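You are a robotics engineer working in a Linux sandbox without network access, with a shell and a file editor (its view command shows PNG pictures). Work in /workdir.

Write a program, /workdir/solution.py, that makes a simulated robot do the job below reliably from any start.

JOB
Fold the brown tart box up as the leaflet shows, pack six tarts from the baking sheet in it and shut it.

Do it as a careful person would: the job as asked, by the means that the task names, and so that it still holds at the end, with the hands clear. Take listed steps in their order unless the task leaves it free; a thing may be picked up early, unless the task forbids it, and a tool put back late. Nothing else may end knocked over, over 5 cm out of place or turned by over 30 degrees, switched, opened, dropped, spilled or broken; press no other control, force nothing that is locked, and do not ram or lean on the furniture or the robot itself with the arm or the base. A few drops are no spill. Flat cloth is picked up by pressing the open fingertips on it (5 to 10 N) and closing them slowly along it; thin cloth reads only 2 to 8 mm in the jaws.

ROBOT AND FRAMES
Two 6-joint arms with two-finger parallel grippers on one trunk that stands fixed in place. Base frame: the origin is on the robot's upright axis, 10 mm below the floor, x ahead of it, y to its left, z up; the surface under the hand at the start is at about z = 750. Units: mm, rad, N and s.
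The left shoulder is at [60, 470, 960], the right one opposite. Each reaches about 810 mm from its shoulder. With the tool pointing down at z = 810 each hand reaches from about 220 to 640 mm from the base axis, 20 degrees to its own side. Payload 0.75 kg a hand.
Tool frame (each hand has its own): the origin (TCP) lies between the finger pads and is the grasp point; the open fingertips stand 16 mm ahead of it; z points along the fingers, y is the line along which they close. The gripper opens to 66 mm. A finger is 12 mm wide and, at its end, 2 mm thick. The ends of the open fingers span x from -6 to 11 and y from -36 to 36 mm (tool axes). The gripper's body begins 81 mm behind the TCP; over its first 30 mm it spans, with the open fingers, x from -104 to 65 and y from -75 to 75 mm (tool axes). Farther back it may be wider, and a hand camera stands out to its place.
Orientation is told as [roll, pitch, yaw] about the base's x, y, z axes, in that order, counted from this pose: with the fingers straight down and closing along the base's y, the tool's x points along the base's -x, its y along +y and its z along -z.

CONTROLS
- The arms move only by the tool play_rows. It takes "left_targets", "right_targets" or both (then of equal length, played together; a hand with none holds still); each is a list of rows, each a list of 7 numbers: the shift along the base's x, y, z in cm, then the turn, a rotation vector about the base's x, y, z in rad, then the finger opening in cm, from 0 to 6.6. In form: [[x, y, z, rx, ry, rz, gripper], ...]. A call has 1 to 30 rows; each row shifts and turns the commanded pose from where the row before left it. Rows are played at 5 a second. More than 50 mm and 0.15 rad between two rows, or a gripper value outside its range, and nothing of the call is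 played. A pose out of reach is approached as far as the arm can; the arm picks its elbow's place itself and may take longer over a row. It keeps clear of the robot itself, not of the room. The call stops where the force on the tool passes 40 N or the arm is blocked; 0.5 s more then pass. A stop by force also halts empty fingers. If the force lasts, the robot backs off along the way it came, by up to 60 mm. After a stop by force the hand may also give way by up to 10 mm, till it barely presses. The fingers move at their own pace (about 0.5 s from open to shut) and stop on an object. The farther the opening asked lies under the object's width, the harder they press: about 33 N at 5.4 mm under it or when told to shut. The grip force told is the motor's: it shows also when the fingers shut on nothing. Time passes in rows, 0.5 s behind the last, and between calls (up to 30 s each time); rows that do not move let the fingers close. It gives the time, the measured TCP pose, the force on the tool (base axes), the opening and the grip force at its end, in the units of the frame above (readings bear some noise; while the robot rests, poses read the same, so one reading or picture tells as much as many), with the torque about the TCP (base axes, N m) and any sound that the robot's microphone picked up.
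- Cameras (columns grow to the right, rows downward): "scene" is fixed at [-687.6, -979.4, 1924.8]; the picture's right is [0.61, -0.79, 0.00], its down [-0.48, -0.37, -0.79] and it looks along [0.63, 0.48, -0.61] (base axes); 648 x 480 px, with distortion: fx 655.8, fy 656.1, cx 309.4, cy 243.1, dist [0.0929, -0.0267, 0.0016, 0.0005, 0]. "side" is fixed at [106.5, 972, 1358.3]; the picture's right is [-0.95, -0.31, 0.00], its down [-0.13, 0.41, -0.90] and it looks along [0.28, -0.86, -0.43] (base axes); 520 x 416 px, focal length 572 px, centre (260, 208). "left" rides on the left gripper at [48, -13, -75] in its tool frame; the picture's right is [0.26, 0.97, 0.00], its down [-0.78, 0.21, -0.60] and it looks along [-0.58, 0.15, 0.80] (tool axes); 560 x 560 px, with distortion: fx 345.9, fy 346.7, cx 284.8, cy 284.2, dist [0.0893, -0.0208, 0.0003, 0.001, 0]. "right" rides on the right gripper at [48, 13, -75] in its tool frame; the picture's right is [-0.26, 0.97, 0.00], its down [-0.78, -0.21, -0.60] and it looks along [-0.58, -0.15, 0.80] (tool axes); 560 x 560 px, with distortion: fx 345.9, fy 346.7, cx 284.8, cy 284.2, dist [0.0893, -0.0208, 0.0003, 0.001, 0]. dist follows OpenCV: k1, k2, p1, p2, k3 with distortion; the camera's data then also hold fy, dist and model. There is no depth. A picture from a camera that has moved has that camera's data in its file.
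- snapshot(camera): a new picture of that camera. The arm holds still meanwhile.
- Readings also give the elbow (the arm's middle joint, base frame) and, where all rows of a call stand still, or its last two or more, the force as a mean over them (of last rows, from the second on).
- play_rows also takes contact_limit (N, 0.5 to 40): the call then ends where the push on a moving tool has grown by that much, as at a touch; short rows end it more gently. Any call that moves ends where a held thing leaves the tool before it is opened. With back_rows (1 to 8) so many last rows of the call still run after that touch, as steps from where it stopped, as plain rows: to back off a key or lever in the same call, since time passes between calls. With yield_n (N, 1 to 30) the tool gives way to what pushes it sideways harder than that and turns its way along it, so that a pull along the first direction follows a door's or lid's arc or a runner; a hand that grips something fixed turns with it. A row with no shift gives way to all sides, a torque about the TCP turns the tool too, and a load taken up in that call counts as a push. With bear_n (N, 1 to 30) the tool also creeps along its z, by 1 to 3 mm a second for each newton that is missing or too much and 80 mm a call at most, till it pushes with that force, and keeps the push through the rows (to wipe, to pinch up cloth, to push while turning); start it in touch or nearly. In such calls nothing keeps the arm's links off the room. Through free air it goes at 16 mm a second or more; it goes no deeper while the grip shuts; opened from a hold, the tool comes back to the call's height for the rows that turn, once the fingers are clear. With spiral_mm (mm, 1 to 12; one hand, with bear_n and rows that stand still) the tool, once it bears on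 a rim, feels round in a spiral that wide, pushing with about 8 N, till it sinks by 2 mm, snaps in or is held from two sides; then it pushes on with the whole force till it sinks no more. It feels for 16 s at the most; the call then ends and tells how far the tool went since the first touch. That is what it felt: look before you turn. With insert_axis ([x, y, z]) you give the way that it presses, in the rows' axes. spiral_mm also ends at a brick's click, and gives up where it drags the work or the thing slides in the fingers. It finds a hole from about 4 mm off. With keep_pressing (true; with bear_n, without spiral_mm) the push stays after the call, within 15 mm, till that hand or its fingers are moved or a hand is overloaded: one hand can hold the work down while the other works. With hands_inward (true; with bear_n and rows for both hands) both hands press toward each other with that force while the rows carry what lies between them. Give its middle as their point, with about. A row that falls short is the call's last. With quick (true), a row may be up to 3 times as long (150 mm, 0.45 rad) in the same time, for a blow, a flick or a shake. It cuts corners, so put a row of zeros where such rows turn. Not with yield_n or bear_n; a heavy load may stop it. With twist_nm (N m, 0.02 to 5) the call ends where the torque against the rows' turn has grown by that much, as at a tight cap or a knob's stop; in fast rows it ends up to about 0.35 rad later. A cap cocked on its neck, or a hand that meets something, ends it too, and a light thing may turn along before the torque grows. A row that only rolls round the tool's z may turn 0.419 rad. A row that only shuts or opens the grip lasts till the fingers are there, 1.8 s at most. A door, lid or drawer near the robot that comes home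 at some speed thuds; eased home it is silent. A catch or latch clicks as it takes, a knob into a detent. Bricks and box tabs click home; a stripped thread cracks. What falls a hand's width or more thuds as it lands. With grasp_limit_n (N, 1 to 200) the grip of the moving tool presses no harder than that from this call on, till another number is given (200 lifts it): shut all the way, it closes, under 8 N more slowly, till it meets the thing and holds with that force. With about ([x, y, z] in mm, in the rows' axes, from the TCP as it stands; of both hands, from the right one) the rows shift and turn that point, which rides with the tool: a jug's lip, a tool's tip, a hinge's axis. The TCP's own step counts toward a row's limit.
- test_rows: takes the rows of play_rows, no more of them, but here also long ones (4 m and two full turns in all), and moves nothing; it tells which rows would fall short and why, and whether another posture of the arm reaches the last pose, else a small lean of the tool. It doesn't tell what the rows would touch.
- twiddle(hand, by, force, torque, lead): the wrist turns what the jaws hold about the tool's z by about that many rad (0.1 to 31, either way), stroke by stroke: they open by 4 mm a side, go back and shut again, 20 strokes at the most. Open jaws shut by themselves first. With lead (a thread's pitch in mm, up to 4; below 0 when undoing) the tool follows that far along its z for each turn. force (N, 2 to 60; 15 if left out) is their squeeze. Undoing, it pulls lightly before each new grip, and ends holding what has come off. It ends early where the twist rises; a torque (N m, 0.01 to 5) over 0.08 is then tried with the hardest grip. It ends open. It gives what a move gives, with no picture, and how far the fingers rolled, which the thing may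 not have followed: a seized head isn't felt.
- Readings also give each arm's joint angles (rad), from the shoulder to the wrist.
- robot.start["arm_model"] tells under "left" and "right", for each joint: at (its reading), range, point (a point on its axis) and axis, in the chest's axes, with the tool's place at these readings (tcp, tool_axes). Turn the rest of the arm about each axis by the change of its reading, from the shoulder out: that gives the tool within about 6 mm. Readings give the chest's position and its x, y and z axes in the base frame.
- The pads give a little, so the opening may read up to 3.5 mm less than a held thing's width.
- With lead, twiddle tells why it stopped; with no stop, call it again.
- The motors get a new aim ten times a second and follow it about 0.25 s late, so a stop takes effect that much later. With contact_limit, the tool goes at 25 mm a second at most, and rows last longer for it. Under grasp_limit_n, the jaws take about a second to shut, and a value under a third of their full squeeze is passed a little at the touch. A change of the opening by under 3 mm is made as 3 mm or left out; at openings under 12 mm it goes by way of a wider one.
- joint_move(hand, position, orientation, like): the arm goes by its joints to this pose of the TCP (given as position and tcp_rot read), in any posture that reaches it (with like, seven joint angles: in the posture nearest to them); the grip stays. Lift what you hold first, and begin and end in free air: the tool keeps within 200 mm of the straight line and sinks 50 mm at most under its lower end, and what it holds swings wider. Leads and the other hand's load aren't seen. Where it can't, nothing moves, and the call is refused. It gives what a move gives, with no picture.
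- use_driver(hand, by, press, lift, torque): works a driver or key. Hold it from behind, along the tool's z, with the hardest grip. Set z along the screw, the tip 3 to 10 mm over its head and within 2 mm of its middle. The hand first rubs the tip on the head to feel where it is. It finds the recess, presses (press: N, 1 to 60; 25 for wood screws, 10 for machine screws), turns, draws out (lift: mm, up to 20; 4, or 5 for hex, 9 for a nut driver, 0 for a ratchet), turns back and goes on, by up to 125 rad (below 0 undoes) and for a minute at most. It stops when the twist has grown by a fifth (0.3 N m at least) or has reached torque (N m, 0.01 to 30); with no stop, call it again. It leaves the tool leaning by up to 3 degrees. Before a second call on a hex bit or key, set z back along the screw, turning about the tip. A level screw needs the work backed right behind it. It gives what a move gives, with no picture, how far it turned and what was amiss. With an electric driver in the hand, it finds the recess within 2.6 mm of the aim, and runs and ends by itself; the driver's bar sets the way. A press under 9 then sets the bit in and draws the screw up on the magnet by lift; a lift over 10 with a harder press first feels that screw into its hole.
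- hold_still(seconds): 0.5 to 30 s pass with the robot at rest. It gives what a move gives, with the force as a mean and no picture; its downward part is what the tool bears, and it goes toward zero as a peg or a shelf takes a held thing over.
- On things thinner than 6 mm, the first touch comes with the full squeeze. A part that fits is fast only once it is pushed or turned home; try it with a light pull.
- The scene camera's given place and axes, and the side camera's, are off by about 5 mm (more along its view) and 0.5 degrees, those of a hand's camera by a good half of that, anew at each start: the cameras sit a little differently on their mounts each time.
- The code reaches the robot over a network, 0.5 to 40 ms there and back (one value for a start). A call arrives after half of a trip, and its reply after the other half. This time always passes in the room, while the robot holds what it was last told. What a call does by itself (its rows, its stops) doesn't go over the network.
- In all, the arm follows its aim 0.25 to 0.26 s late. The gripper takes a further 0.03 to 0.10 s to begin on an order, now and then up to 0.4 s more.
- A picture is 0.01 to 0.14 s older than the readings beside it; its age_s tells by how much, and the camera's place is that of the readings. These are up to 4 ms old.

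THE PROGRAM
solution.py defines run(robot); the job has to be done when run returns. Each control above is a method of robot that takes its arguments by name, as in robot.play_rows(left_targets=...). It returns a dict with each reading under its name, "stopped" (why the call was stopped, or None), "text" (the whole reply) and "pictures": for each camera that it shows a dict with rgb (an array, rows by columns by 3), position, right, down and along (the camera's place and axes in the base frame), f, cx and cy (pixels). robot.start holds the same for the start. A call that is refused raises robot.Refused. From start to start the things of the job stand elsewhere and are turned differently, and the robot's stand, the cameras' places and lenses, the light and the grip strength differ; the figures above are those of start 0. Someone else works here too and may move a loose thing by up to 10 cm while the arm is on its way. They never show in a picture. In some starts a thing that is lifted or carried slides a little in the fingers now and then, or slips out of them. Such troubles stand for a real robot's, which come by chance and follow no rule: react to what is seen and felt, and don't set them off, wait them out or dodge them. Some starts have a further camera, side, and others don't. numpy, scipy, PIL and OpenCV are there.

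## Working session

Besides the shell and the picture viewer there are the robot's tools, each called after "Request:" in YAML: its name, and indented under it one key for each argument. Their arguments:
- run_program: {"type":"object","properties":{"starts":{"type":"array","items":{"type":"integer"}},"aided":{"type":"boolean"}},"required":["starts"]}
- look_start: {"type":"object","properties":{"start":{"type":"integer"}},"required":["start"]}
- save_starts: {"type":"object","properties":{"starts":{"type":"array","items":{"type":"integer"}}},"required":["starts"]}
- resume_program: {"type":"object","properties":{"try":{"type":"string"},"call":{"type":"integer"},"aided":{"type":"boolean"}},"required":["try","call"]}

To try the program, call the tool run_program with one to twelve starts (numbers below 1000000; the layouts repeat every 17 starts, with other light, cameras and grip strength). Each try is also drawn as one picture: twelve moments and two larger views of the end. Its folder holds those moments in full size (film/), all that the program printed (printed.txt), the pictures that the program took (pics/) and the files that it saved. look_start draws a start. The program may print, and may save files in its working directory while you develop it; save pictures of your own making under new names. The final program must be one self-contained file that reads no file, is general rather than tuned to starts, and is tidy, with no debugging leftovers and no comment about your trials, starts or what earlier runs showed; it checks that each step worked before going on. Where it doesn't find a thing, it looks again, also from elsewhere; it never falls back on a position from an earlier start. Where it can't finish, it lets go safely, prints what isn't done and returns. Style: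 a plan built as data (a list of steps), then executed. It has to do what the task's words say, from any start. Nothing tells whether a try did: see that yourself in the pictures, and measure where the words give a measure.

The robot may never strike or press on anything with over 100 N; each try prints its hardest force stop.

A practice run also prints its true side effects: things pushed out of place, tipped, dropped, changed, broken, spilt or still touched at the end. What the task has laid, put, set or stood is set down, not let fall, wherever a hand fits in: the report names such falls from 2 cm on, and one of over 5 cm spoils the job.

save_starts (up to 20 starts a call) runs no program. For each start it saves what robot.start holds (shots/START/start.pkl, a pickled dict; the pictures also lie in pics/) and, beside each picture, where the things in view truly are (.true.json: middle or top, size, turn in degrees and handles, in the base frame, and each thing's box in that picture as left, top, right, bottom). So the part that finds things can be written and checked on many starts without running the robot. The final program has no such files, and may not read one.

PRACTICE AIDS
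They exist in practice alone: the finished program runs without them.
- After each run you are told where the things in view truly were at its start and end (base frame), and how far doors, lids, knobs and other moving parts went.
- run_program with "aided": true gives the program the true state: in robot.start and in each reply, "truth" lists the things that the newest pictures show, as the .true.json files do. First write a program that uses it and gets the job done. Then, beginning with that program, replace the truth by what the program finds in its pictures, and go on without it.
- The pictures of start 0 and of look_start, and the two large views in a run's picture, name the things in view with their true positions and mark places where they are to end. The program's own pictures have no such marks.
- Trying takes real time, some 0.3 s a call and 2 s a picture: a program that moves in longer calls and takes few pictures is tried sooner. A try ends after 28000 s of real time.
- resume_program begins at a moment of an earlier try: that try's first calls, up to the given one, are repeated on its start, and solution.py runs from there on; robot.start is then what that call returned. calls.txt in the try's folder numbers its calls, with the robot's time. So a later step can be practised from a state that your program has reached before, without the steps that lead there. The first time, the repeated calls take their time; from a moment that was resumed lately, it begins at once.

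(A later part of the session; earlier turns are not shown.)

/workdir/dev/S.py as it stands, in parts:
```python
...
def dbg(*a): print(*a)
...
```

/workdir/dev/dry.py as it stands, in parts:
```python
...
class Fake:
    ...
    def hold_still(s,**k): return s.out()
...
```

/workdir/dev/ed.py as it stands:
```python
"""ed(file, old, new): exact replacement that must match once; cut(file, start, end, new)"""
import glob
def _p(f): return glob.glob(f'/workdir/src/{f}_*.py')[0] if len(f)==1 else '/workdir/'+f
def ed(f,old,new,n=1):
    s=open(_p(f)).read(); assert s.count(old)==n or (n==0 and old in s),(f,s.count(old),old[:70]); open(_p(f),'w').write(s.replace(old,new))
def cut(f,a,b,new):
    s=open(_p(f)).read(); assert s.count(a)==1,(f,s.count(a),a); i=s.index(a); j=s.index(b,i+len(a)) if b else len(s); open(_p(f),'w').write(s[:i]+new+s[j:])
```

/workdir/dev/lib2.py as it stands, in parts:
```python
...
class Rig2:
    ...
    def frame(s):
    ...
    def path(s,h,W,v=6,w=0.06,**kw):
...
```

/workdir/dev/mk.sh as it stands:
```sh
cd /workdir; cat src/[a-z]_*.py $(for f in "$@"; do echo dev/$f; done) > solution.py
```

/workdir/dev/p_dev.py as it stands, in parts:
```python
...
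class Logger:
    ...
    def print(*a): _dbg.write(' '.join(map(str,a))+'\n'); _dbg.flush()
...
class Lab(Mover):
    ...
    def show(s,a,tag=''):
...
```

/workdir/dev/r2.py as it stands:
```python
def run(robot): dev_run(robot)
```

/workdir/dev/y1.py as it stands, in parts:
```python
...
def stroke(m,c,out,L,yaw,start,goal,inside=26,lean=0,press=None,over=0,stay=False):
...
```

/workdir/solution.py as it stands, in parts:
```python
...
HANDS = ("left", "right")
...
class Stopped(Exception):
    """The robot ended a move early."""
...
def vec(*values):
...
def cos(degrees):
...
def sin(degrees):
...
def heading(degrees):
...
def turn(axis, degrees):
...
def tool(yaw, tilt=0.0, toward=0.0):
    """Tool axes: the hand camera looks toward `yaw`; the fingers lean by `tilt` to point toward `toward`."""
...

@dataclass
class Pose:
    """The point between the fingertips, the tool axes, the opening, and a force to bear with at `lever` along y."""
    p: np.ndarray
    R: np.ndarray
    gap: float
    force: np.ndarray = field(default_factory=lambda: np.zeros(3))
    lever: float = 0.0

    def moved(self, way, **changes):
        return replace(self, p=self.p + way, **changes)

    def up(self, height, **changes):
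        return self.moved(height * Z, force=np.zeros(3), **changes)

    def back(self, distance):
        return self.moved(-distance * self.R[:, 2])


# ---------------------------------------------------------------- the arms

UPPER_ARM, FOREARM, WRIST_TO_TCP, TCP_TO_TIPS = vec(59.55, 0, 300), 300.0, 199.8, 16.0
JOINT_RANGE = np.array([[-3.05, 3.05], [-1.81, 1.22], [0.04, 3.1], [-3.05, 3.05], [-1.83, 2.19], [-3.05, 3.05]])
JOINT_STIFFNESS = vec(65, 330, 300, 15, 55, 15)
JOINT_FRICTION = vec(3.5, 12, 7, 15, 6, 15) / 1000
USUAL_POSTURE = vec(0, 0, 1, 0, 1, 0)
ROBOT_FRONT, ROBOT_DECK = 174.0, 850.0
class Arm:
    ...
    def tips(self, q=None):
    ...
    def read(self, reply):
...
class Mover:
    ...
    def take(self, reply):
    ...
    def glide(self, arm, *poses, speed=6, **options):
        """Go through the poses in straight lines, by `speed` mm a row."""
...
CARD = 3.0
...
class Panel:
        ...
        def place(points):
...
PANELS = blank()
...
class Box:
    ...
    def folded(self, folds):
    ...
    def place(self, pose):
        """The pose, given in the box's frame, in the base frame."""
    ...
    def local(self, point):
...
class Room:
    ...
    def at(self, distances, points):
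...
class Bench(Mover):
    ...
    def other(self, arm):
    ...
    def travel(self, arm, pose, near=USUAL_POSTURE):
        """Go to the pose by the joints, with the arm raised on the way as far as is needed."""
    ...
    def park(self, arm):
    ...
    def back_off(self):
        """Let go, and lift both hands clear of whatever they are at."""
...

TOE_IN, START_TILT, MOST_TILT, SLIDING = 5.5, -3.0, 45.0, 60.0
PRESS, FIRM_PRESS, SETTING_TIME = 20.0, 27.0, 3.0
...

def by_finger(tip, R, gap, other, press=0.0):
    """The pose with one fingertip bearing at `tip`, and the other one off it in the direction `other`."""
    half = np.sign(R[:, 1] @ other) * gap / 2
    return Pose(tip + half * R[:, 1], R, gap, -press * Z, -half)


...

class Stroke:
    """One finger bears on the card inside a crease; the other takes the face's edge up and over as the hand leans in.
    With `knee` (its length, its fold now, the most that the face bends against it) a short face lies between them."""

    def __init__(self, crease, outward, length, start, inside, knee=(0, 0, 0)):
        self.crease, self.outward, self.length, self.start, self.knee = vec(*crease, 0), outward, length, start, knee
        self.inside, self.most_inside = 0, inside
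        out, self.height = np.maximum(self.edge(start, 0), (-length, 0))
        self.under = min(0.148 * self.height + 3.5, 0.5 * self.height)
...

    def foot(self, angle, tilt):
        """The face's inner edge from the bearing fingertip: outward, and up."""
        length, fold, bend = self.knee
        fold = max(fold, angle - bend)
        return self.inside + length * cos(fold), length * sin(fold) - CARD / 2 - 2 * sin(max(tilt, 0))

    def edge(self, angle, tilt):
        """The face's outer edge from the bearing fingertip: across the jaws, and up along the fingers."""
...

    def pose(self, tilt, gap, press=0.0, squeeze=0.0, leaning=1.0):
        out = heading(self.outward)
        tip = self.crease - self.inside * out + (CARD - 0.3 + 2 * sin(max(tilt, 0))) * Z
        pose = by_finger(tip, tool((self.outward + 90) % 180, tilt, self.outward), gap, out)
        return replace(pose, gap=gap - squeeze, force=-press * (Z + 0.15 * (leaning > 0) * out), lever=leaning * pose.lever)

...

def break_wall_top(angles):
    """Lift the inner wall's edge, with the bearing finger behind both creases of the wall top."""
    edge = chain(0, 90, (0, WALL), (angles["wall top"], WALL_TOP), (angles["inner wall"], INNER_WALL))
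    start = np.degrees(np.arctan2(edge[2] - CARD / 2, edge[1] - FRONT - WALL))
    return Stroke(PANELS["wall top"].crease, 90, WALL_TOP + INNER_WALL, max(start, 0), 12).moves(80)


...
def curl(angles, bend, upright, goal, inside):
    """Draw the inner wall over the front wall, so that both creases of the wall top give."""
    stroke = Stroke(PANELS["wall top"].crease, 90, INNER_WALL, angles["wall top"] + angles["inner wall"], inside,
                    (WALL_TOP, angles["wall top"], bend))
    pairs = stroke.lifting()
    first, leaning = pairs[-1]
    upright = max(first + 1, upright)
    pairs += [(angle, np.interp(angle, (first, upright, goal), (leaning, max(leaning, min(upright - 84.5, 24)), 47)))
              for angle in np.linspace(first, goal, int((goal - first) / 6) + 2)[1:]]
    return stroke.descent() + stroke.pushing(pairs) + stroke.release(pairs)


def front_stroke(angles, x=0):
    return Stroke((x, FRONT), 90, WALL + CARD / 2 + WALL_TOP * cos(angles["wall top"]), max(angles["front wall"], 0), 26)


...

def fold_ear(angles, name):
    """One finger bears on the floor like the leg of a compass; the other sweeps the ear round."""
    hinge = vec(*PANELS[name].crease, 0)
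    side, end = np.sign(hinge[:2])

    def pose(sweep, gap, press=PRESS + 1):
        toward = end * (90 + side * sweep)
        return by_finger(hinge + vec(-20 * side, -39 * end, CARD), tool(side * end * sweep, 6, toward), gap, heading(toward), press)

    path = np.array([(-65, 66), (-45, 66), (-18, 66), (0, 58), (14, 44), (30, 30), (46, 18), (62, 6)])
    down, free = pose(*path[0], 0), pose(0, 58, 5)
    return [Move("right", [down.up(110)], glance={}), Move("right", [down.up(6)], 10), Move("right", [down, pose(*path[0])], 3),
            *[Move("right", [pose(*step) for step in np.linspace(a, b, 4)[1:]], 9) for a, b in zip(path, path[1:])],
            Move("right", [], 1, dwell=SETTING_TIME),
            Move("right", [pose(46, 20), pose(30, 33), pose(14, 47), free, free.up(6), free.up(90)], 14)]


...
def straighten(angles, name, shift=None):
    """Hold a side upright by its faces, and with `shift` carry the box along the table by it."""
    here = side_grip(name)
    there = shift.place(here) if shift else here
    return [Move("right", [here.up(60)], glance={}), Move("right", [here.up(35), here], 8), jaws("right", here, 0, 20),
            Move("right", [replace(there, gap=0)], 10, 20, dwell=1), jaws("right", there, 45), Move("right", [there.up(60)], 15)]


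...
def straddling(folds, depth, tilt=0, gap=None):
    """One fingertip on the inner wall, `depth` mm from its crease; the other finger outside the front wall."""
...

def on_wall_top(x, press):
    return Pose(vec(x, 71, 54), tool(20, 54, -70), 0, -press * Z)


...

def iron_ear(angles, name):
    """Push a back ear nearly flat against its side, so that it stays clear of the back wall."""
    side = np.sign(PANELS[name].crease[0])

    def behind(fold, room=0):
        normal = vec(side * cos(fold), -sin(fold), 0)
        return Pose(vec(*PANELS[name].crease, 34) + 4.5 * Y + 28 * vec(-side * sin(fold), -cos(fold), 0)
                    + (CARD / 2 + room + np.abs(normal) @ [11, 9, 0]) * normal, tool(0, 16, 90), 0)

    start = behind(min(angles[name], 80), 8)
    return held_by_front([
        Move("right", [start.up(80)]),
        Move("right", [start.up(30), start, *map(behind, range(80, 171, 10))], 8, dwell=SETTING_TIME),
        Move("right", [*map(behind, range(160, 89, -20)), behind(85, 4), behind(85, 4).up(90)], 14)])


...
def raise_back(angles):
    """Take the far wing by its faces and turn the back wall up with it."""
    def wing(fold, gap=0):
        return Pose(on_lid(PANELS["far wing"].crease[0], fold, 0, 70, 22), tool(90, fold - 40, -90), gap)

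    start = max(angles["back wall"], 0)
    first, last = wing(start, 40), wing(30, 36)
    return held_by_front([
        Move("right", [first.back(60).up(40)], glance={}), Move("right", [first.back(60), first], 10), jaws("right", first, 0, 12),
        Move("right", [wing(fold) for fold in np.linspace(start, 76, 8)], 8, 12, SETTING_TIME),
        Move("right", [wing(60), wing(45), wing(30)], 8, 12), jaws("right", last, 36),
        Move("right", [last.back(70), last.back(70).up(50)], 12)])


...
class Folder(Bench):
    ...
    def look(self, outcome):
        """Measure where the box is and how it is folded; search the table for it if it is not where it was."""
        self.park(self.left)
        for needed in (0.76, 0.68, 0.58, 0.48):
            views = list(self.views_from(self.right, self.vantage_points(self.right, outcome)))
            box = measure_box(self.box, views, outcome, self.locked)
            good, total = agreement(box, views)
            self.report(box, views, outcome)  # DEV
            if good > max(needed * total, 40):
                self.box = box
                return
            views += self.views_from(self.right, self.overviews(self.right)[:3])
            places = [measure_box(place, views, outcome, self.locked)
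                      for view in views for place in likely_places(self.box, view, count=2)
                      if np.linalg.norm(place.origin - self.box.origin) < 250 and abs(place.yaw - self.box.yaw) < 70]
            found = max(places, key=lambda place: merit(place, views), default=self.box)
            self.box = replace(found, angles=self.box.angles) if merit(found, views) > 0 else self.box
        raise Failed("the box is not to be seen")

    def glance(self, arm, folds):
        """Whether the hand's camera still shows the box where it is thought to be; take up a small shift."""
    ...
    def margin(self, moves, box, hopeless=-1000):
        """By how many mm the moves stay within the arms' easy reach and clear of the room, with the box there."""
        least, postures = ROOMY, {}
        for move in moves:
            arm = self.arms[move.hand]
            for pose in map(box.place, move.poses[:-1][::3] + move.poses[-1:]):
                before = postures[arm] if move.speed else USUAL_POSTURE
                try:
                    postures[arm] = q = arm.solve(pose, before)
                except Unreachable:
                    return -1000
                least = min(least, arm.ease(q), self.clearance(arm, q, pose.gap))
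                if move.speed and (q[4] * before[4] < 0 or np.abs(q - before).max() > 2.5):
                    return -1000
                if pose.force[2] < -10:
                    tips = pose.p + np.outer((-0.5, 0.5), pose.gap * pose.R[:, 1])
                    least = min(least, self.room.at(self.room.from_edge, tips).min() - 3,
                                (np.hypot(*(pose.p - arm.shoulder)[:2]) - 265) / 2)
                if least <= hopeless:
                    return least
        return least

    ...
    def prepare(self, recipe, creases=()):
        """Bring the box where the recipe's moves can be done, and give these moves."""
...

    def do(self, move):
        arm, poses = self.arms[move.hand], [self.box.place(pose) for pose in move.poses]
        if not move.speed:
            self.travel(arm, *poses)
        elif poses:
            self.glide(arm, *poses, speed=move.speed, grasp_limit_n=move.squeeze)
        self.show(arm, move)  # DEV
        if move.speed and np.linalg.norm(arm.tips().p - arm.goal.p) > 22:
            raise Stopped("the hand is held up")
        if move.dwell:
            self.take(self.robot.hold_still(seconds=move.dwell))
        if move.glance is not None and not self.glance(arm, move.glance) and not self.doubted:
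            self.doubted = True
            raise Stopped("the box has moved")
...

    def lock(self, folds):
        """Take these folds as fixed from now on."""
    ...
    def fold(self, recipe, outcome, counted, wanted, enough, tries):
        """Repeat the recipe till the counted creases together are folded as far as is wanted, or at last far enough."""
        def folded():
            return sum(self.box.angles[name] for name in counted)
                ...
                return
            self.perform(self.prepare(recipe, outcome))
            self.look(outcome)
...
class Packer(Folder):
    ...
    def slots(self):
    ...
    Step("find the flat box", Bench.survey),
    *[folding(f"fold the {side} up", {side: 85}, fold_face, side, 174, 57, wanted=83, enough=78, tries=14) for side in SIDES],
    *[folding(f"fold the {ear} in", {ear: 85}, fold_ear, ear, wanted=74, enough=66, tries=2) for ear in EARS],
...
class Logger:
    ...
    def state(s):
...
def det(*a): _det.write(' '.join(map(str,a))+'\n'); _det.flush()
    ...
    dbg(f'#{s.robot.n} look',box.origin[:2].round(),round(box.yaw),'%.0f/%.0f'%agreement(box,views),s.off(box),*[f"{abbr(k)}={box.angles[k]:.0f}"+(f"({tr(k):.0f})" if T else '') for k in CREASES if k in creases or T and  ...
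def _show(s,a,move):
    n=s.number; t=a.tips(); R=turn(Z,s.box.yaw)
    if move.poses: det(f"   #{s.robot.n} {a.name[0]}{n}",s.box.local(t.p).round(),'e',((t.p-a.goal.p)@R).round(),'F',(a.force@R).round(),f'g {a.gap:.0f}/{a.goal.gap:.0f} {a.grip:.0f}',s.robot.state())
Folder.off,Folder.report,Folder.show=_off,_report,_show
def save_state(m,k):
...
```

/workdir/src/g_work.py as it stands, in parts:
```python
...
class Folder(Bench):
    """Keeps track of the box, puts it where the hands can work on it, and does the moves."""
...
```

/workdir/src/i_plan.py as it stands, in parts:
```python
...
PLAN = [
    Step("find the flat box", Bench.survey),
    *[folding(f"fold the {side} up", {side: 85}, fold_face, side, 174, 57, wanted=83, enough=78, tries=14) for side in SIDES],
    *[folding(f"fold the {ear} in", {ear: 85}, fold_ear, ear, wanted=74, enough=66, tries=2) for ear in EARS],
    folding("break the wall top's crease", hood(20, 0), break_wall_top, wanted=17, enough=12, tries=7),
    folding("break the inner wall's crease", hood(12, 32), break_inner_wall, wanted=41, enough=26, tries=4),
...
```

```bash
cd /workdir/dev && cp -r ../src /tmp/src_069 && cat > /tmp/p1.py <<'EOF'
from ed import *
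ed('a','''    def back(self, distance):
        return self.moved(-distance * self.R[:, 2])
''','''    def back(self, distance):
        return self.moved(-distance * self.R[:, 2])

    def fingertips(self):
        return self.p + np.outer((-0.5, 0.5), self.gap * self.R[:, 1])
''')
cut('f','TOE_IN, START_TILT','def by_finger','''TOE_IN, START_TILT, FLAT, SLIDING = 5.5, -3.0, 7.0, 60.0
OPEN, PRESS, FIRM_PRESS, SETTING_TIME = 65.5, 20.0, 24.0, 3.0
LEANING_OVER = ((-3.2, 0.55), (-2.9, 0.7), (-2.5, 0.9), (-1.6, 1), (0, 1))
FRONT, WALL, WALL_TOP, INNER_WALL, LID = 81.6, 51.1, 6.7, 47.4, 153.0
CORRECTING, TOUCHING = (-1, -1, 0), (0, 0, 1)


@dataclass
class Move:
    """What one hand does next."""
    hand: str
    poses: list                 # in the box's frame
    speed: float = 0            # mm a row; at 0 the hand finds its own way
    squeeze: float = 200
    dwell: float = 0            # seconds to wait afterwards
    gap: float = None           # only the jaws move, to this opening
    glance: dict = None         # check the box's place afterwards, with the folds as they are by then
    heed: tuple = (0, 0, 0)     # how the later poses follow what the hand is off its last one
    when: callable = None       # a condition on what the hand has felt


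@dataclass
class Felt:
    """What a hand has felt in its moves so far, in the box's frame."""
    offset: np.ndarray
    miss: np.ndarray = None
    fingertips: tuple = ()
    gap: float = 0
    clicks: int = 0


def provided(condition, *moves):
    """Moves that are done only if the condition is met when the first of them is due."""
    return [replace(move, when=condition) for move in moves]


def as_long_as(condition, groups):
    """Groups of moves; the condition is checked anew before each."""
    return [move for group in groups for move in provided(lambda felt: condition(felt), *group)]


def on_table(felt):
    """Whether the lower fingertip still stands on the table, with the other one over the card."""
    lower, upper = np.sort(np.array(felt.fingertips)[..., 2]).T
    return upper[-1] - lower[-1] > (3.2 if lower[-1] > lower.min() + 0.4 else 1.6)


def jaws(hand, gap, squeeze=200, dwell=0):
    return Move(hand, [], 40, squeeze, dwell, gap)


''')
cut('f','class Stroke:','    def foot(','''@dataclass
class Stroke:
    """One finger bears on the card inside a crease; the other takes the face's edge up and over as the hand leans in."""
    crease: tuple
    outward: float
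    length: float
    start: float                # the face's fold now
    inside: float               # how far inside the crease the finger bears, if the jaws open so wide
    knee: tuple = (0, 0, 0)     # a short face in between: its length, its fold, the most that the face bends against it
    overhang: float = 0         # room for what stands up beyond the face's edge
    steepest: float = 45        # the hand's greatest tilt
    farthest: float = 180       # the greatest fold that the pushing finger may feel
    press: float = PRESS

    def __post_init__(self):
        self.crease, self.out = vec(*self.crease, 0), heading(self.outward)
        inside, self.inside = self.inside, 0
        out, self.height = np.maximum(self.edge(self.start, 0), (-self.length, 0))
        self.under = min(0.148 * self.height + 3.5, 0.5 * self.height)
        self.outside = max(out + 5 - self.under, 9)
        self.inside = min(inside, OPEN - self.outside)

    def axes(self, tilt):
        return tool((self.outward + 90) % 180, tilt, self.outward)

''')
cut('f','    def pose(self, tilt, gap','def break_wall_top','''    def pose(self, tilt, gap, press=0.0, slack=0.0, leaning=1.0):
        tip = self.crease - self.inside * self.out + (CARD - 0.3 + 2 * sin(max(tilt, 0))) * Z
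        pose = by_finger(tip, self.axes(tilt), gap, self.out)
        return replace(pose, gap=gap - slack, force=-press * (Z + 0.15 * (leaning > 0) * self.out), lever=leaning * pose.lever)

    def following(self, pairs, press):
        return [self.pose(tilt, self.gap(angle, tilt), press) for angle, tilt in pairs]

    def lifting(self, goal):
        """Pairs of fold angle and tilt at which the edge stays put on the pad."""
        held, pairs = self.edge(self.start, START_TILT)[1], [(self.start, START_TILT)]
        while pairs[-1][0] < min(goal, pairs[-1][1] + SLIDING):
            angle = min(pairs[-1][0] + 6, goal)
            tilt = min(np.arange(START_TILT, 60, 0.25), key=lambda t: abs(self.edge(angle, t)[1] - held))
            if tilt > self.steepest:
                break
            pairs.append((angle, tilt))
        return pairs

    def closing(self, first, leaning, goal):
        """The pairs that follow once the edge can slide on the pad; at last the fingertip pushes the face."""
        pairs, radius = [], self.length - 19
        if first - leaning < SLIDING or first >= goal:
            return pairs
        for angle in np.linspace(first, goal, int((goal - first) / 6) + 2)[1:]:
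            upright = max(angle, 90)
            tilt = np.degrees(np.arctan2(radius * sin(upright) - CARD / 2 * (1 + cos(upright)) + 2,
                                         self.inside + radius * cos(upright)))
            tilt = leaning + min(1, (angle - first) / min(30, goal - first)) * (min(tilt, self.steepest) - leaning)
            across, along = self.edge(angle, tilt)
            if across + along * sin(TOE_IN) < 2:
                break
            pairs.append((angle, tilt))
        return pairs

    def descent(self):
        gap = self.inside + self.outside
        down = self.pose(START_TILT, gap, leaning=0)
        wide = down.moved((self.under + self.overhang - (66 - gap) / 2 * (self.start > 45)) * self.out,
                          gap=66 if self.start > 45 else gap)
        return [Move("right", [wide.up(max(75, self.height + 45))], glance={}),
                Move("right", [wide.up(max(7, self.height / 2))], 10),
                Move("right", [down.up(2), down, replace(down, force=-6 * Z)], 3, heed=TOUCHING)]

    def pinched(self, angle, tilt, slack, leaning=1.0):
        """A pose of a lift; the jaws may close by `slack`, though not till a finger slides onto the crease."""
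        room = (self.inside - 2.4) * cos(tilt) if self.inside > 4 and self.start >= FLAT else slack
        press = np.interp(tilt, (14, 28, 45), (FIRM_PRESS if self.start < 12 else self.press, self.press - 2, self.press - 4))
        slack *= np.clip((SLIDING - angle + tilt) / 25, 0, 1)
        return self.pose(tilt, self.gap(angle, tilt), press, min(room, slack), leaning)

    def pinching(self, pairs):
        """A face that lies low is pinched edgewise, lightly, so that it comes up with the leaning hand."""
        slack, squeeze = (9, 9) if self.start < 12 else (6, 7)
        self.inside, self.crease = self.inside - 2, self.crease - self.out
        gap = self.gap(self.start, START_TILT)
        bearing = [self.pose(START_TILT, gap, press, leaning=share) for press, share in ((6, 0), (6, 0), (self.press, 0.3))]
        leaning = [self.pinched(self.start, tilt, slack, share) for tilt, share in LEANING_OVER]
        return [Move("right", bearing, 4, 9), Move("right", leaning + [self.pinched(*pair, slack) for pair in pairs[1:]], 15, squeeze)]

    def picking(self, goal):
        """For a flat face the hand stands on its outer finger beside the edge, and leans over to the inner one
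        till the outer only just leaves the table; then the jaws close."""
        self.inside = OPEN - self.length if self.overhang else 0.55 * (OPEN - self.length)
        self.crease = self.crease - min(self.overhang, 2) * self.out
        down = by_finger(self.crease + (OPEN - self.inside) * self.out, self.axes(-5.5), OPEN, -self.out, 7)
        wide, pairs = down.moved(1.5 * self.overhang * self.out), self.lifting(goal)
        leaning = [self.pose(-4 + 0.5 * k, OPEN, FIRM_PRESS, leaning=min(1, 0.45 + 0.15 * k)) for k in range(11)]
        return [Move("right", [wide.up(75)], glance={}), Move("right", [wide.up(18)], 10),
                Move("right", [wide.up(9), down.up(8)], 3, heed=CORRECTING),
                Move("right", [down.up(4), down.up(0), down], 3, heed=TOUCHING),
                *[Move("right", [self.pose(-4.5, OPEN, press, leaning=0.3)], 4) for press in (17, FIRM_PRESS - 2)],
                *as_long_as(on_table, [[Move("right", [pose], 15, 11)] for pose in leaning]),
                jaws("right", self.inside + self.length - 9, 11, 0.5),
                Move("right", [self.pinched(*pair, 9) for pair in [np.mean(pairs[:2], 0), *pairs[1:]]], 15, 11), *self.release(pairs)]

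    def pushing(self, pairs):
        return [Move("right", [self.pose(START_TILT, self.inside + self.outside, self.press)], 4), *self.stages(pairs)]

    def gives(self, felt):
        """Whether the face may be pushed on: the hand is not forced up, and the fold has not gone too far."""
        tip = max(felt.fingertips[-1], key=lambda tip: tip[2]) - self.crease
        return felt.miss[2] < 4 and np.degrees(np.arctan2(tip[2] - CARD / 2, tip @ self.out)) < self.farthest

    def stages(self, pairs):
        """Push the face over in short moves; near the end, only for as long as it gives."""
        early = self.following([pair for pair in pairs if pair[0] <= 147], self.press)
        late = self.following(pairs[len(early):], self.press)
        return ([Move("right", early[first:first + 2], 6) for first in range(0, len(early), 2)]
                + as_long_as(self.gives, [[Move("right", [pose], 6)] for pose in late]))

    def release(self, pairs):
        """Hold the fold till it has set, then let it spring back without dragging on it."""
        last, tilt = pairs[-1]
        back = Move("right", [self.pose(tilt, min(66, self.gap(last, tilt) + wider), 7) for wider in (3, 12)], 4, 8)
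        if last > 145:
            back = Move("right", self.following([pair for pair in pairs[::-1] if 110 < pair[0] < 142][::2], 8), 4)
        tilt = max(tilt, 30)
        return [Move("right", [], 1, dwell=SETTING_TIME), back,
                Move("right", [self.pose(tilt / 2, 66, 4), self.pose(0.4 * tilt, 66).up(10), self.pose(0, 66).up(75)], 11)]

    def moves(self, goal):
        if self.start < FLAT:
            return self.picking(goal)
        moves, pairs = self.descent(), self.lifting(goal)
        rest = self.closing(*pairs[-1], goal)
        moves += self.pinching(pairs) + self.stages(rest) if self.start < 45 else self.pushing(pairs[1:] + rest)
        return moves + self.release(pairs + rest)


def fold_face(angles, name, goal, inside, farthest=180):
    """A face that falls just short after a full stroke is folded a little farther."""
    panel, start = PANELS[name], max(angles[name], 0)
    return Stroke(panel.crease, panel.outward, panel.length, start, inside, farthest=farthest + max(start - 76, 0)).moves(goal)


''')
ed('f','''    pairs = stroke.lifting()
''','''    pairs = stroke.lifting(goal)
''')
cut('f','def front_stroke','def fold_ear','''def front_stroke(angles, x=0, **manner):
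    length = WALL + CARD / 2 + WALL_TOP * cos(angles["wall top"])
    return Stroke((x, FRONT), 90, length, max(angles["front wall"], 0), 26, **manner)


def raise_front(angles):
    overhang = INNER_WALL * cos(angles["front wall"] + angles["wall top"] + angles["inner wall"])
    return front_stroke(angles, overhang=max(overhang, 7 * (angles["front wall"] < FLAT))).moves(90)


''')
ed('f','jaws("right", here, 0, 20)','jaws("right", 0, 20)')
ed('f','jaws("right", there, 45), Move("right", [there.up(60)], 15)]','jaws("right", 45), Move("right", [there, there.up(60)], 15)]')
cut('f','def on_wall_top','def iron_ear','''def on_wall_top(x, y, z, press):
    return Pose(vec(x, y, z), tool(20, 54, -70), 0, -press * Z)


def tabs_out(felt):
    """Whether the inner wall is down between the jaws, though its tabs have not both clicked."""
    return felt.clicks < 2 and felt.gap < 20


def roll_over(angles):
    """The right hand stands the front wall up, the left keeps it there, the right curls the inner wall into its slots.
    If the tabs do not click, the left hand presses the wall's top down while the right nips it again."""
    if angles["front wall"] < 26:
        return raise_front(angles)
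    standing = front_stroke(angles, 12, steepest=39, press=17).moves(88)[:-3]
    last = [pose for move in standing for pose in move.poses][-1]
    opened = by_finger(last.p + last.lever * last.R[:, 1], last.R, 66, Y, 5)
    hold, press, above = on_wall_top(-72, 54, 52, 14), on_wall_top(-55, 71, 54, 24), straddling((84, 85, 28), 36, gap=58)
    curling = [straddling(*step) for step in (((88, 90, 45), 35, 4), ((90, 92, 55), 37, 10), ((90, 95, 63), 42, 12),
                                              ((90, 88, 76), 42, 12), ((90, 80, 91), 42, 11), ((90, 70, 110), 42, 9))]
    nip, ease = jaws("right", 0, dwell=1.5), Move("right", [replace(curling[-1], gap=17)] * 3, 6)
    leave = Move("left", [hold.up(22), hold.up(47).moved(65 * Y), hold.up(92).moved(vec(-50, 165, 0))], 10)
    return [Move("left", [hold.up(140).moved(vec(-25, 145, 0))]), *standing,
            Move("left", [hold.up(62), hold.up(27)], 12), Move("left", [hold.up(3), hold], 4),
            Move("right", [replace(last, force=-5 * Z, gap=min(last.gap + 8, 66))], 6, 8),
            Move("right", [opened, opened.up(3), opened.up(3).back(70), opened.up(70).back(90)], 10),
            Move("right", [above.up(70)], 25, glance={"front wall": 85, "wall top": 70, "inner wall": 40}),
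            Move("right", [above.up(5), straddling((84, 88, 38), 36, gap=41)], 6), leave,
            *[Move("right", [pose], 4) for pose in curling], nip, ease,
            *provided(tabs_out, nip, Move("left", [press.up(40), press.up(18)], 12), Move("left", [press.up(3), press], 4, dwell=1), ease),
            *as_long_as(tabs_out, [(nip, ease)] * 3), *provided(tabs_out, Move("left", [press.up(10)], 6), leave),
            Move("right", [*curling[-2::-1], above.up(5)], 6), Move("right", [above.up(15, gap=66), above.up(90, gap=66)], 12)]


def held_by_front(moves):
    grip = Pose(vec(-50, FRONT - CARD, 18), tool(0), 40)
    return [Move("left", [grip.up(90)], glance={}), Move("left", [grip], 10), jaws("left", 0), *moves,
            jaws("left", 40), Move("left", [grip.up(70)], 15)]


''')
ed('f','jaws("right", first, 0, 12)','jaws("right", 0, 12)')
ed('f','jaws("right", last, 36)','jaws("right", 36)')
ed('g','abs(place.yaw - self.box.yaw) < 70]','abs(place.yaw - self.box.yaw) < 110]')
ed('g','''                    tips = pose.p + np.outer((-0.5, 0.5), pose.gap * pose.R[:, 1])
                    least = min(least, self.room.at(self.room.from_edge, tips).min() - 3,''','''                    least = min(least, self.room.at(self.room.from_edge, pose.fingertips()).min() - 3,''')
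cut('g','    def do(self, move):','    def lock(','''    def do(self, move, felt):
        arm, poses = self.arms[move.hand], [self.box.place(pose.moved(felt.offset)) for pose in move.poses]
        if move.gap is not None:
            poses = [replace(arm.goal, gap=move.gap)] * 2
        if not move.speed:
            self.travel(arm, *poses)
        elif poses:
            self.glide(arm, *poses, speed=move.speed, grasp_limit_n=move.squeeze)
        felt.miss, felt.gap = self.box.local(arm.tips().p) - self.box.local(arm.goal.p), arm.gap
        felt.offset = felt.offset + move.heed * felt.miss
        felt.fingertips += (self.box.local(arm.tips().fingertips()) - felt.offset * Z,)
        self.show(arm, move, felt)  # DEV
        if move.speed and np.linalg.norm(felt.miss) > 22 or felt.offset[2] > 8:
            raise Stopped("the hand is held up")
        if move.dwell:
            self.take(self.robot.hold_still(seconds=move.dwell))
        if move.glance is not None and not self.glance(arm, move.glance) and not self.doubted:
            self.doubted = True
            raise Stopped("the box has moved")

    def perform(self, moves, aside=0.0):
        """Do the moves; back off if the box is not where it was seen, or if a hand is stopped or held up."""
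        self.clicks, called_for, felt = 0, {None: True}, {hand: Felt(aside * (X + Y)) for hand in HANDS}
        try:
            self.park(self.other(self.arms[moves[0].hand]))
            for move in moves:
                self.number = [m is move for m in moves].index(True)  # DEV
                if move.when not in called_for:
                    called_for[move.when] = move.when(replace(felt[move.hand], clicks=self.clicks))
                if called_for[move.when]:
                    self.do(move, felt[move.hand])
            self.doubted = False
        except (Stopped, Unreachable) as why:
            dbg('  !! back off:', repr(why))  # DEV
            self.back_off()

''')
ed('g','''        """Repeat the recipe till the counted creases together are folded as far as is wanted, or at last far enough."""''','''        """Repeat the recipe till the counted creases together are folded as far as is wanted, or at last far enough.
        While they stay flat, each try is aimed a little differently."""''')
ed('g','self.perform(self.prepare(recipe, outcome))','self.perform(self.prepare(recipe, outcome), (0, 0, 2.5, -2.5)[attempt % 4] * (folded() < FLAT))')
ed('i','fold_face, side, 174, 57, wanted=83, enough=78','fold_face, side, 174, 57, 145, wanted=82, enough=78')
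cut('z','def _show','Folder.off,','''def _show(s,a,move,felt):
    n=s.number; t=a.tips(); R=turn(Z,s.box.yaw)
    if move.poses or move.gap is not None: det(f"   #{s.robot.n} {a.name[0]}{n}",s.box.local(t.p).round(),'e',felt.miss.round(),'z',np.sort(felt.fingertips[-1][:,2]),'F',(a.force@R).round(),f'g {a.gap:.0f}/{a.goal.gap:.0f} {a.grip:.0f}',s.robot.state(),*(['O',felt.offset] if any(move.heed) else []))
''')
EOF
python3 - <<'EOF'
import sys; sys.path.insert(0,'/workdir/dev'); exec(open('/tmp/p1.py').read())
EOF
sh mk.sh r2.py; grep -n 'MOST_TILT\|jaws(' ../solution.py | cut -c1-140; cat S.py | head -40
```

```text
978:def jaws(hand, gap, squeeze=200, dwell=0):
1116:                jaws("right", self.inside + self.length - 9, 11, 0.5),
1219:    return [Move("right", [here.up(60)], glance={}), Move("right", [here.up(35), here], 8), jaws("right", 0, 20),
1220:            Move("right", [replace(there, gap=0)], 10, 20, dwell=1), jaws("right", 45), Move("right", [there, there.up(60)], 15)]
1263:    nip, ease = jaws("right", 0, dwell=1.5), Move("right", [replace(curling[-1], gap=17)] * 3, 6)
1279:    return [Move("left", [grip.up(90)], glance={}), Move("left", [grip], 10), jaws("left", 0), *moves,
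1280:            jaws("left", 40), Move("left", [grip.up(70)], 15)]
1311:        Move("right", [first.back(60).up(40)], glance={}), Move("right", [first.back(60), first], 10), jaws("right", 0, 12),
1313:        Move("right", [wing(60), wing(45), wing(30)], 8, 12), jaws("right", 36),
"""loads src/*.py into this module for offline tests"""
import sys,glob,time; sys.path.insert(0,'/workdir/dev')
for _f in sorted(glob.glob('/workdir/src/[a-y]_*.py')): exec(compile(open(_f).read(),_f,'exec'))
from lp import *
np.set_printoptions(precision=2,suppress=True,linewidth=200)
def short(n):
    if not n.startswith('brown'): return n
    return n[15:].replace('left','far').replace('right','near').replace('lid ','') or 'floor'
def abbr(k): return {'front wall':'c1','wall top':'c2','inner wall':'c3','back wall':'c4'}.get(k) or (''.join(w[0] for w in k.split()).upper() if ' ' in k else k)
def true_box(T,z):
    b=T['floor']; box=Box(vec(*b['centre'][:2],z),b['yaw']%360-180)
    for k in PANELS: box.angles[k]=T.get(k,{}).get('now',0.0)
    return box
def draw(v,box,reach=2.5):
    im=np.ascontiguousarray(v.lens['rgb']).copy(); im[v.hidden>0]=im[v.hidden>0]*.7+(0,0,70)
    for c in box.corners().values():
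        P=np.concatenate([np.linspace(a,b,8) for a,b in zip(c,np.roll(c,-1,0))]); cv2.polylines(im,[(v.project(P)*16).astype(np.int32)],True,(255,0,255),1,cv2.LINE_AA,4)
    return im
def views_of(d,upto=None):
    L=readlog(d); st=L[0][2]; arms={h:Arm(h) for h in HANDS}; V=[]; T={}
    for h,a in arms.items(): a.read(st); a.find_mount(st['pictures'][h])
    for i,(n,kw,o) in enumerate(L[:upto]):
        for t in o.get('truth',[]): T[short(t['name'])]=t
        if n!='snapshot':
            for a in arms.values(): a.read(o)
        elif i>4 and kw['camera'] in HANDS: a=arms[kw['camera']]; v=View(pic(o['pictures'][a.name]),a); v.i=i; v.T=dict(T); v.truth=o.get('truth',[]); V.append(v)
    return arms,V
def surveyed(d):
    """arms, views, box of a run's survey (cached calibration)"""
    arms,V=views_of(d,75); V=V[:27]; f=f'/tmp/cal_{d}.pkl'
    try: E,o,y=pickle.load(open(f,'rb')); box=Box(o,y)
    except Exception:
        T=V[0].T; box=true_box(T,T['floor']['foot_top_z'][0]); S_=[]
        for v in V:
            if g:=sight_blank(v,box): S_.append(g); box,m=calibrate(arms,box,S_)
        for r in (12,4): box,m=calibrate(arms,box,[g for v in V if (g:=sight_blank(v,box,r))])
        E={h:a.errors for h,a in arms.items()}; pickle.dump((E,box.origin,box.yaw),open(f,'wb'))
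    for h in HANDS: arms[h].errors[:]=E[h]
    for v in V: v.eye,v.axes=v.arm.camera(v.q)
    return arms,V,box
```

```bash
cd /workdir/dev && python3 - <<'EOF'
from ed import *
ed('f','overhang=max(overhang, 7 * (angles["front wall"] < FLAT))','overhang=max(overhang, 0) + 7 * (angles["front wall"] < FLAT)')
EOF
sh mk.sh r2.py; python3 - <<'EOF'
from S import *
A=dict.fromkeys(PANELS,0.0)
for st in (0,5,17,30,44,46,60,75,80):
    P=PANELS['far side']; S=Stroke(P.crease,P.outward,P.length,st,57,farthest=145); mv=S.moves(174); l=S.lifting(174); c=S.closing(*l[-1],174)
    print(st,'in',round(S.inside,1),len(mv),np.round(l[-1]),np.round(c[-1]) if c else '')
A.update({'wall top':48,'inner wall':40})
for st in (0,17,27,32,40,46,55):
    A['front wall']=st; S=front_stroke(A,12,steepest=39,press=17); l=S.lifting(88); c=S.closing(*l[-1],88); print('front',st,round(S.inside,1),np.round(l[-1]),np.round(c[-1]) if c else '',len(roll_over(A)),len(raise_front(A)))
for s in PLAN:
    if s.action is Folder.fold: print(len(s.details[0](A)),end=' ')
EOF
```

```text
0 in 7.9 22 [54. 44.] 
5 in 7.9 22 [59. 44.] 
17 in 14.4 8 [77. 43.] 
30 in 20.3 8 [102.  44.] 
44 in 29.0 16 [74. 12.] [156.  45.]
46 in 32.4 18 [70.  8.] [157.  45.]
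60 in 43.3 18 [60. -3.] [163.  43.]
75 in 56.3 18 [75. -3.] [174.  12.]
80 in 56.5 18 [80. -3.] [174.  12.]
front 0 3.4 [42. 36.]  22 22
front 17 11.0 [65. 36.]  8 8
front 27 15.9 [81. 37.]  35 8
front 32 18.9 [88. 36.]  35 8
front 40 24.3 [82. 22.] [88. 39.] 36 9
front 46 26 [76. 14.] [88. 39.] 38 11
front 55 26 [61.  0.] [88. 39.] 37 10
22 22 12 12 12 12 7 7 11 15 10 6 6 37 22 22 22 8 8 12 23 
```

Request:
run_program:
  starts: [19,21,22,23,24,25,27,29,30,31,32,33]
  aided: true

```text
start 19: the program ran to its end; ended at 1708 s after 943 calls; force stops 2, the hardest at 41 N; side effects: none; picture: runs/071_start19/film.png
truly, at the start (base frame, mm): brown tart box middle [328.0, -305.0, 740.0], turned 156.0 degrees; tart middle [569.0, 31.0, 754.0], turned -89.0 degrees; brown tart box inside top [328.0, -306.0, 741.0], turned 156.0 degrees; tart middle [503.0, -11.0, 754.0], turned -52.0 degrees; tart middle [421.0, 117.0, 754.0], turned 160.0 degrees; tart middle [528.0, 95.0, 754.0], turned -163.0 degrees; tart middle [462.0, 53.0, 754.0], turned -126.0 degrees; tart middle [487.0, 159.0, 754.0], turned 123.0 degrees; baking sheet middle [495.0, 74.0, 744.0], turned -147.0 degrees; brown tart box front wall middle [371.0, -206.0, 740.0], turned to -0.0 degrees (shut 90.0, open 0.0); brown tart box wall top middle [383.0, -180.0, 740.0], turned to -0.0 degrees (shut 90.0, open 0.0); brown tart box inner wall middle [394.0, -154.0, 740.0], turned to -0.0 degrees (shut 90.0, open 0.0); brown tart box right front ear middle [250.0, -153.0, 740.0], turned to -0.0 degrees (shut 90.0, open 0.0); brown tart box right side middle [207.0, -252.0, 740.0], turned to 0.0 degrees (shut 90.0, open 0.0); brown tart box left front ear middle [492.0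, -259.0, 740.0], turned to -0.0 degrees (shut 90.0, open 0.0); brown tart box left side middle [449.0, -357.0, 740.0], turned to 0.0 degrees (shut 90.0, open 0.0)
truly, at the end (base frame, mm): brown tart box middle [432.0, 240.0, 753.0], turned 159.0 degrees; tart middle [569.0, 31.0, 754.0], turned -89.0 degrees; brown tart box inside top [431.0, 238.0, 754.0], turned 159.0 degrees; tart middle [503.0, -11.0, 754.0], turned -52.0 degrees; tart middle [421.0, 118.0, 754.0], turned 159.0 degrees; tart middle [528.0, 95.0, 754.0], turned -163.0 degrees; tart middle [462.0, 53.0, 754.0], turned -126.0 degrees; tart middle [486.0, 160.0, 754.0], turned 122.0 degrees; brown tart box inner wall middle [463.0, 342.0, 800.0], turned to 79.8 degrees (shut 90.0, open 0.0); brown tart box right front ear middle [387.0, 345.0, 758.0], turned to 86.4 degrees (shut 90.0, open 0.0); brown tart box right side middle [331.0, 281.0, 762.0], turned to 88.9 degrees (shut 90.0, open 0.0); brown tart box wall top middle [471.0, 355.0, 779.0], turned to 11.8 degrees (shut 90.0, open 0.0); brown tart box front wall middle [467.0, 334.0, 760.0], turned to 48.0 degrees (shut 90.0, open 0.0); brown tart box right back ear middle [327.0, 197.0, 776.0], turned to 85.6 degrees (shut 90.0, open 0.0); brown tart box left front ear middle [533.0, 291.0, 781.0], turned to 83.5 degrees (shut 90.0, open 0.0); brown tart box back wall middle [393.0, 140.0, 764.0], turned to -2.2 degrees (shut 90.0, open 0.0)
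truly, parts that move: brown tart box front wall turns from 90 (shut) to 0 (open) degrees: -0 at the start, -3.8 to 88.9 on the way, 48 at the end; brown tart box wall top turns from 90 (shut) to 0 (open) degrees: -0 at the start, -0 to 27.8 on the way, 11.8 at the end; brown tart box inner wall turns from 90 (shut) to 0 (open) degrees: -0 at the start, -0 to 136.8 on the way, 79.8 at the end; brown tart box right front ear turns from 90 (shut) to 0 (open) degrees: -0 at the start, -49.5 to 148.6 on the way, 86.4 at the end; brown tart box right side turns from 90 (shut) to 0 (open) degrees: 0 at the start, 0 to 152.2 on the way, 88.9 at the end; brown tart box left front ear turns from 90 (shut) to 0 (open) degrees: -0 at the start, -49 to 131.3 on the way, 83.5 at the end; brown tart box left side turns from 90 (shut) to 0 (open) degrees: 0 at the start, 0 to 152 on the way, 86 at the end; brown tart box back wall turns from 90 (shut) to 0 (open) degrees: -0 at the start, -2.2 to 0.2 on the way, -2.2 at the end

start 21: the program ran to its end; ended at 908 s after 513 calls; force stops 0; side effects: none; picture: runs/071_start21/film.png
truly, at the start (base frame, mm): brown tart box middle [330.0, -244.0, 735.0], turned 155.0 degrees; tart middle [431.0, 163.0, 749.0], turned 138.0 degrees; brown tart box inside top [330.0, -245.0, 737.0], turned 155.0 degrees; tart middle [353.0, 201.0, 749.0], turned 175.0 degrees; tart middle [398.0, 93.0, 749.0], turned -148.0 degrees; tart middle [319.0, 131.0, 749.0], turned -111.0 degrees; tart middle [465.0, 233.0, 749.0], turned 64.0 degrees; tart middle [386.0, 271.0, 749.0], turned 101.0 degrees; brown tart box inner wall middle [399.0, -94.0, 735.0], turned to -0.0 degrees (shut 90.0, open 0.0); brown tart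 box wall top middle [387.0, -120.0, 735.0], turned to -0.0 degrees (shut 90.0, open 0.0); brown tart box front wall middle [375.0, -146.0, 735.0], turned to -0.0 degrees (shut 90.0, open 0.0); brown tart box left front ear middle [495.0, -201.0, 735.0], turned to -0.0 degrees (shut 90.0, open 0.0); brown tart box right front ear middle [255.0, -91.0, 735.0], turned to -0.0 degrees (shut 90.0, open 0.0); brown tart box left side middle [451.0, -299.0, 735.0], turned to 0.0 degrees (shut 90.0, open 0.0); baking sheet middle [392.0, 182.0, 739.0], turned 154.0 degrees; brown tart box right side middle [210.0, -189.0, 735.0], turned to 0.0 degrees (shut 90.0, open 0.0)
truly, at the end (base frame, mm): brown tart box middle [311.0, -234.0, 735.0], turned 151.0 degrees; tart middle [431.0, 163.0, 749.0], turned 138.0 degrees; brown tart box inside top [310.0, -236.0, 737.0], turned 151.0 degrees; tart middle [353.0, 201.0, 749.0], turned 175.0 degrees; tart middle [398.0, 93.0, 749.0], turned -148.0 degrees; tart middle [319.0, 131.0, 749.0], turned -111.0 degrees; tart middle [465.0, 233.0, 749.0], turned 64.0 degrees; tart middle [386.0, 271.0, 749.0], turned 101.0 degrees; brown tart box left back ear middle [375.0, -391.0, 735.0], turned to 0.0 degrees (shut 90.0, open 0.0); brown tart box left lid wing middle [315.0, -479.0, 735.0], turned to 0.0 degrees (shut 90.0, open 0.0); brown tart box left side middle [427.0, -298.0, 735.0], turned to 0.0 degrees (shut 90.0, open 0.0); brown tart box back wall middle [259.0, -328.0, 735.0], turned to 0.0 degrees (shut 90.0, open 0.0); brown tart box lid middle [210.0, -417.0, 735.0], turned to -0.0 degrees (shut 90.0, open 0.0); tart box leaflet middle [622.0, -281.0, 866.0], turned -91.0 degrees; brown tart box lid flap middle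 [163.0, -503.0, 735.0], turned to 0.0 degrees (shut 90.0, open 0.0); brown tart box left front ear middle [478.0, -204.0, 735.0], turned to 0.0 degrees (shut 90.0, open 0.0)
truly, parts that move: brown tart box inner wall turns from 90 (shut) to 0 (open) degrees: -0 at the start, -0 to -0 on the way, -0 at the end; brown tart box wall top turns from 90 (shut) to 0 (open) degrees: -0 at the start, -0 to -0 on the way, -0 at the end; brown tart box front wall turns from 90 (shut) to 0 (open) degrees: -0 at the start, -0 to 0.1 on the way, 0 at the end; brown tart box left front ear turns from 90 (shut) to 0 (open) degrees: -0 at the start, -0 to -0 on the way, 0 at the end; brown tart box right front ear turns from 90 (shut) to 0 (open) degrees: -0 at the start, -0 to -0 on the way, 0 at the end; brown tart box left side turns from 90 (shut) to 0 (open) degrees: 0 at the start, 0 to 0.3 on the way, 0 at the end; brown tart box right side turns from 90 (shut) to 0 (open) degrees: 0 at the start, 0 to 0 on the way, 0 at the end; brown tart box right back ear turns from 90 (shut) to 0 (open) degrees: 0 at the start, 0 to 0 on the way, 0 at the end

start 22: the program ran to its end; ended at 2762 s after 1458 calls; force stops 1, the hardest at 40 N; side effects: none; picture: runs/071_start22/film.png
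truly, at the start (base frame, mm): brown tart box middle [398.0, -130.0, 742.0], turned -178.0 degrees; tart middle [464.0, 312.0, 754.0], turned 78.0 degrees; brown tart box inside top [398.0, -132.0, 743.0], turned -178.0 degrees; tart middle [568.0, 271.0, 754.0], turned 41.0 degrees; tart middle [594.0, 202.0, 754.0], turned -33.0 degrees; tart middle [543.0, 341.0, 754.0], turned 115.0 degrees; tart middle [515.0, 173.0, 754.0], turned -70.0 degrees; tart middle [489.0, 243.0, 754.0], turned 4.0 degrees; brown tart box front wall middle [395.0, -23.0, 742.0], turned to -0.0 degrees (shut 90.0, open 0.0); brown tart box wall top middle [394.0, 6.0, 742.0], turned to -0.0 degrees (shut 90.0, open 0.0); brown tart box inner wall middle [393.0, 34.0, 742.0], turned to -0.0 degrees (shut 90.0, open 0.0); brown tart box right front ear middle [263.0, -27.0, 742.0], turned to -0.0 degrees (shut 90.0, open 0.0); brown tart box right side middle [266.0, -135.0, 742.0], turned to 0.0 degrees (shut 90.0, open 0.0); brown tart box left front ear middle [527.0, -19.0, 742.0], turned to -0.0 degrees (shut 90.0, open 0.0); brown tart box left side middle [530.0, -126.0, 742.0], turned to 0.0 degrees (shut 90.0, open 0.0); brown tart box back wall middle [401.0, -238.0, 742.0], turned to -0.0 degrees (shut 90.0, open 0.0)
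truly, at the end (base frame, mm): brown tart box middle [343.0, -78.0, 742.0], turned 178.0 degrees; tart middle [406.0, -110.0, 753.0], turned 3.0 degrees; brown tart box inside top [343.0, -79.0, 743.0], turned 178.0 degrees; tart middle [282.0, -99.0, 753.0], turned -4.0 degrees; tart middle [346.0, -106.0, 753.0], turned 124.0 degrees; tart middle [405.0, -57.0, 753.0], turned -45.0 degrees; tart middle [347.0, -44.0, 753.0], turned 39.0 degrees; tart middle [288.0, -39.0, 753.0], turned -151.0 degrees; brown tart box left back ear middle [419.0, -158.0, 767.0], turned to 90.5 degrees (shut 90.0, open 0.0); brown tart box back wall middle [341.0, -160.0, 767.0], turned to 87.6 degrees (shut 90.0, open 0.0); brown tart box left lid wing middle [445.0, -85.0, 773.0], turned to 89.9 degrees (shut 90.0, open 0.0); brown tart box left side middle [450.0, -81.0, 767.0], turned to 89.2 degrees (shut 90.0, open 0.0); brown tart box lid middle [343.0, -85.0, 793.0], turned to 92.1 degrees (shut 90.0, open 0.0); brown tart box right back ear middle [262.0, -153.0, 767.0], turned to 90.3 degrees (shut 90.0, open 0.0); tart box leaflet middle [782.0, -207.0, 873.0], turned -96.0 degrees; baking sheet middle [529.0, 257.0, 745.0], turned 20.0 degrees
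truly, parts that move: brown tart box front wall turns from 90 (shut) to 0 (open) degrees: -0 at the start, -1.1 to 90.6 on the way, 40.1 at the end; brown tart box wall top turns from 90 (shut) to 0 (open) degrees: -0 at the start, -0 to 79.8 on the way, 42.2 at the end; brown tart box inner wall turns from 90 (shut) to 0 (open) degrees: -0 at the start, -0 to 143.6 on the way, 77.5 at the end; brown tart box right front ear turns from 90 (shut) to 0 (open) degrees: -0 at the start, -27.9 to 151 on the way, 85.5 at the end; brown tart box right side turns from 90 (shut) to 0 (open) degrees: 0 at the start, 0 to 146.9 on the way, 89.2 at the end; brown tart box left front ear turns from 90 (shut) to 0 (open) degrees: -0 at the start, -43.2 to 133.7 on the way, 86.2 at the end; brown tart box left side turns from 90 (shut) to 0 (open) degrees: 0 at the start, 0 to 150.4 on the way, 89.2 at the end; brown tart box back wall turns from 90 (shut) to 0 (open) degrees: -0 at the start, -0.8 to 90.5 on the way, 87.6 at the end

start 23: the program ran to its end; ended at 3168 s after 1754 calls; force stops 2, the hardest at 49 N; side effects: none; picture: runs/071_start23/film.png
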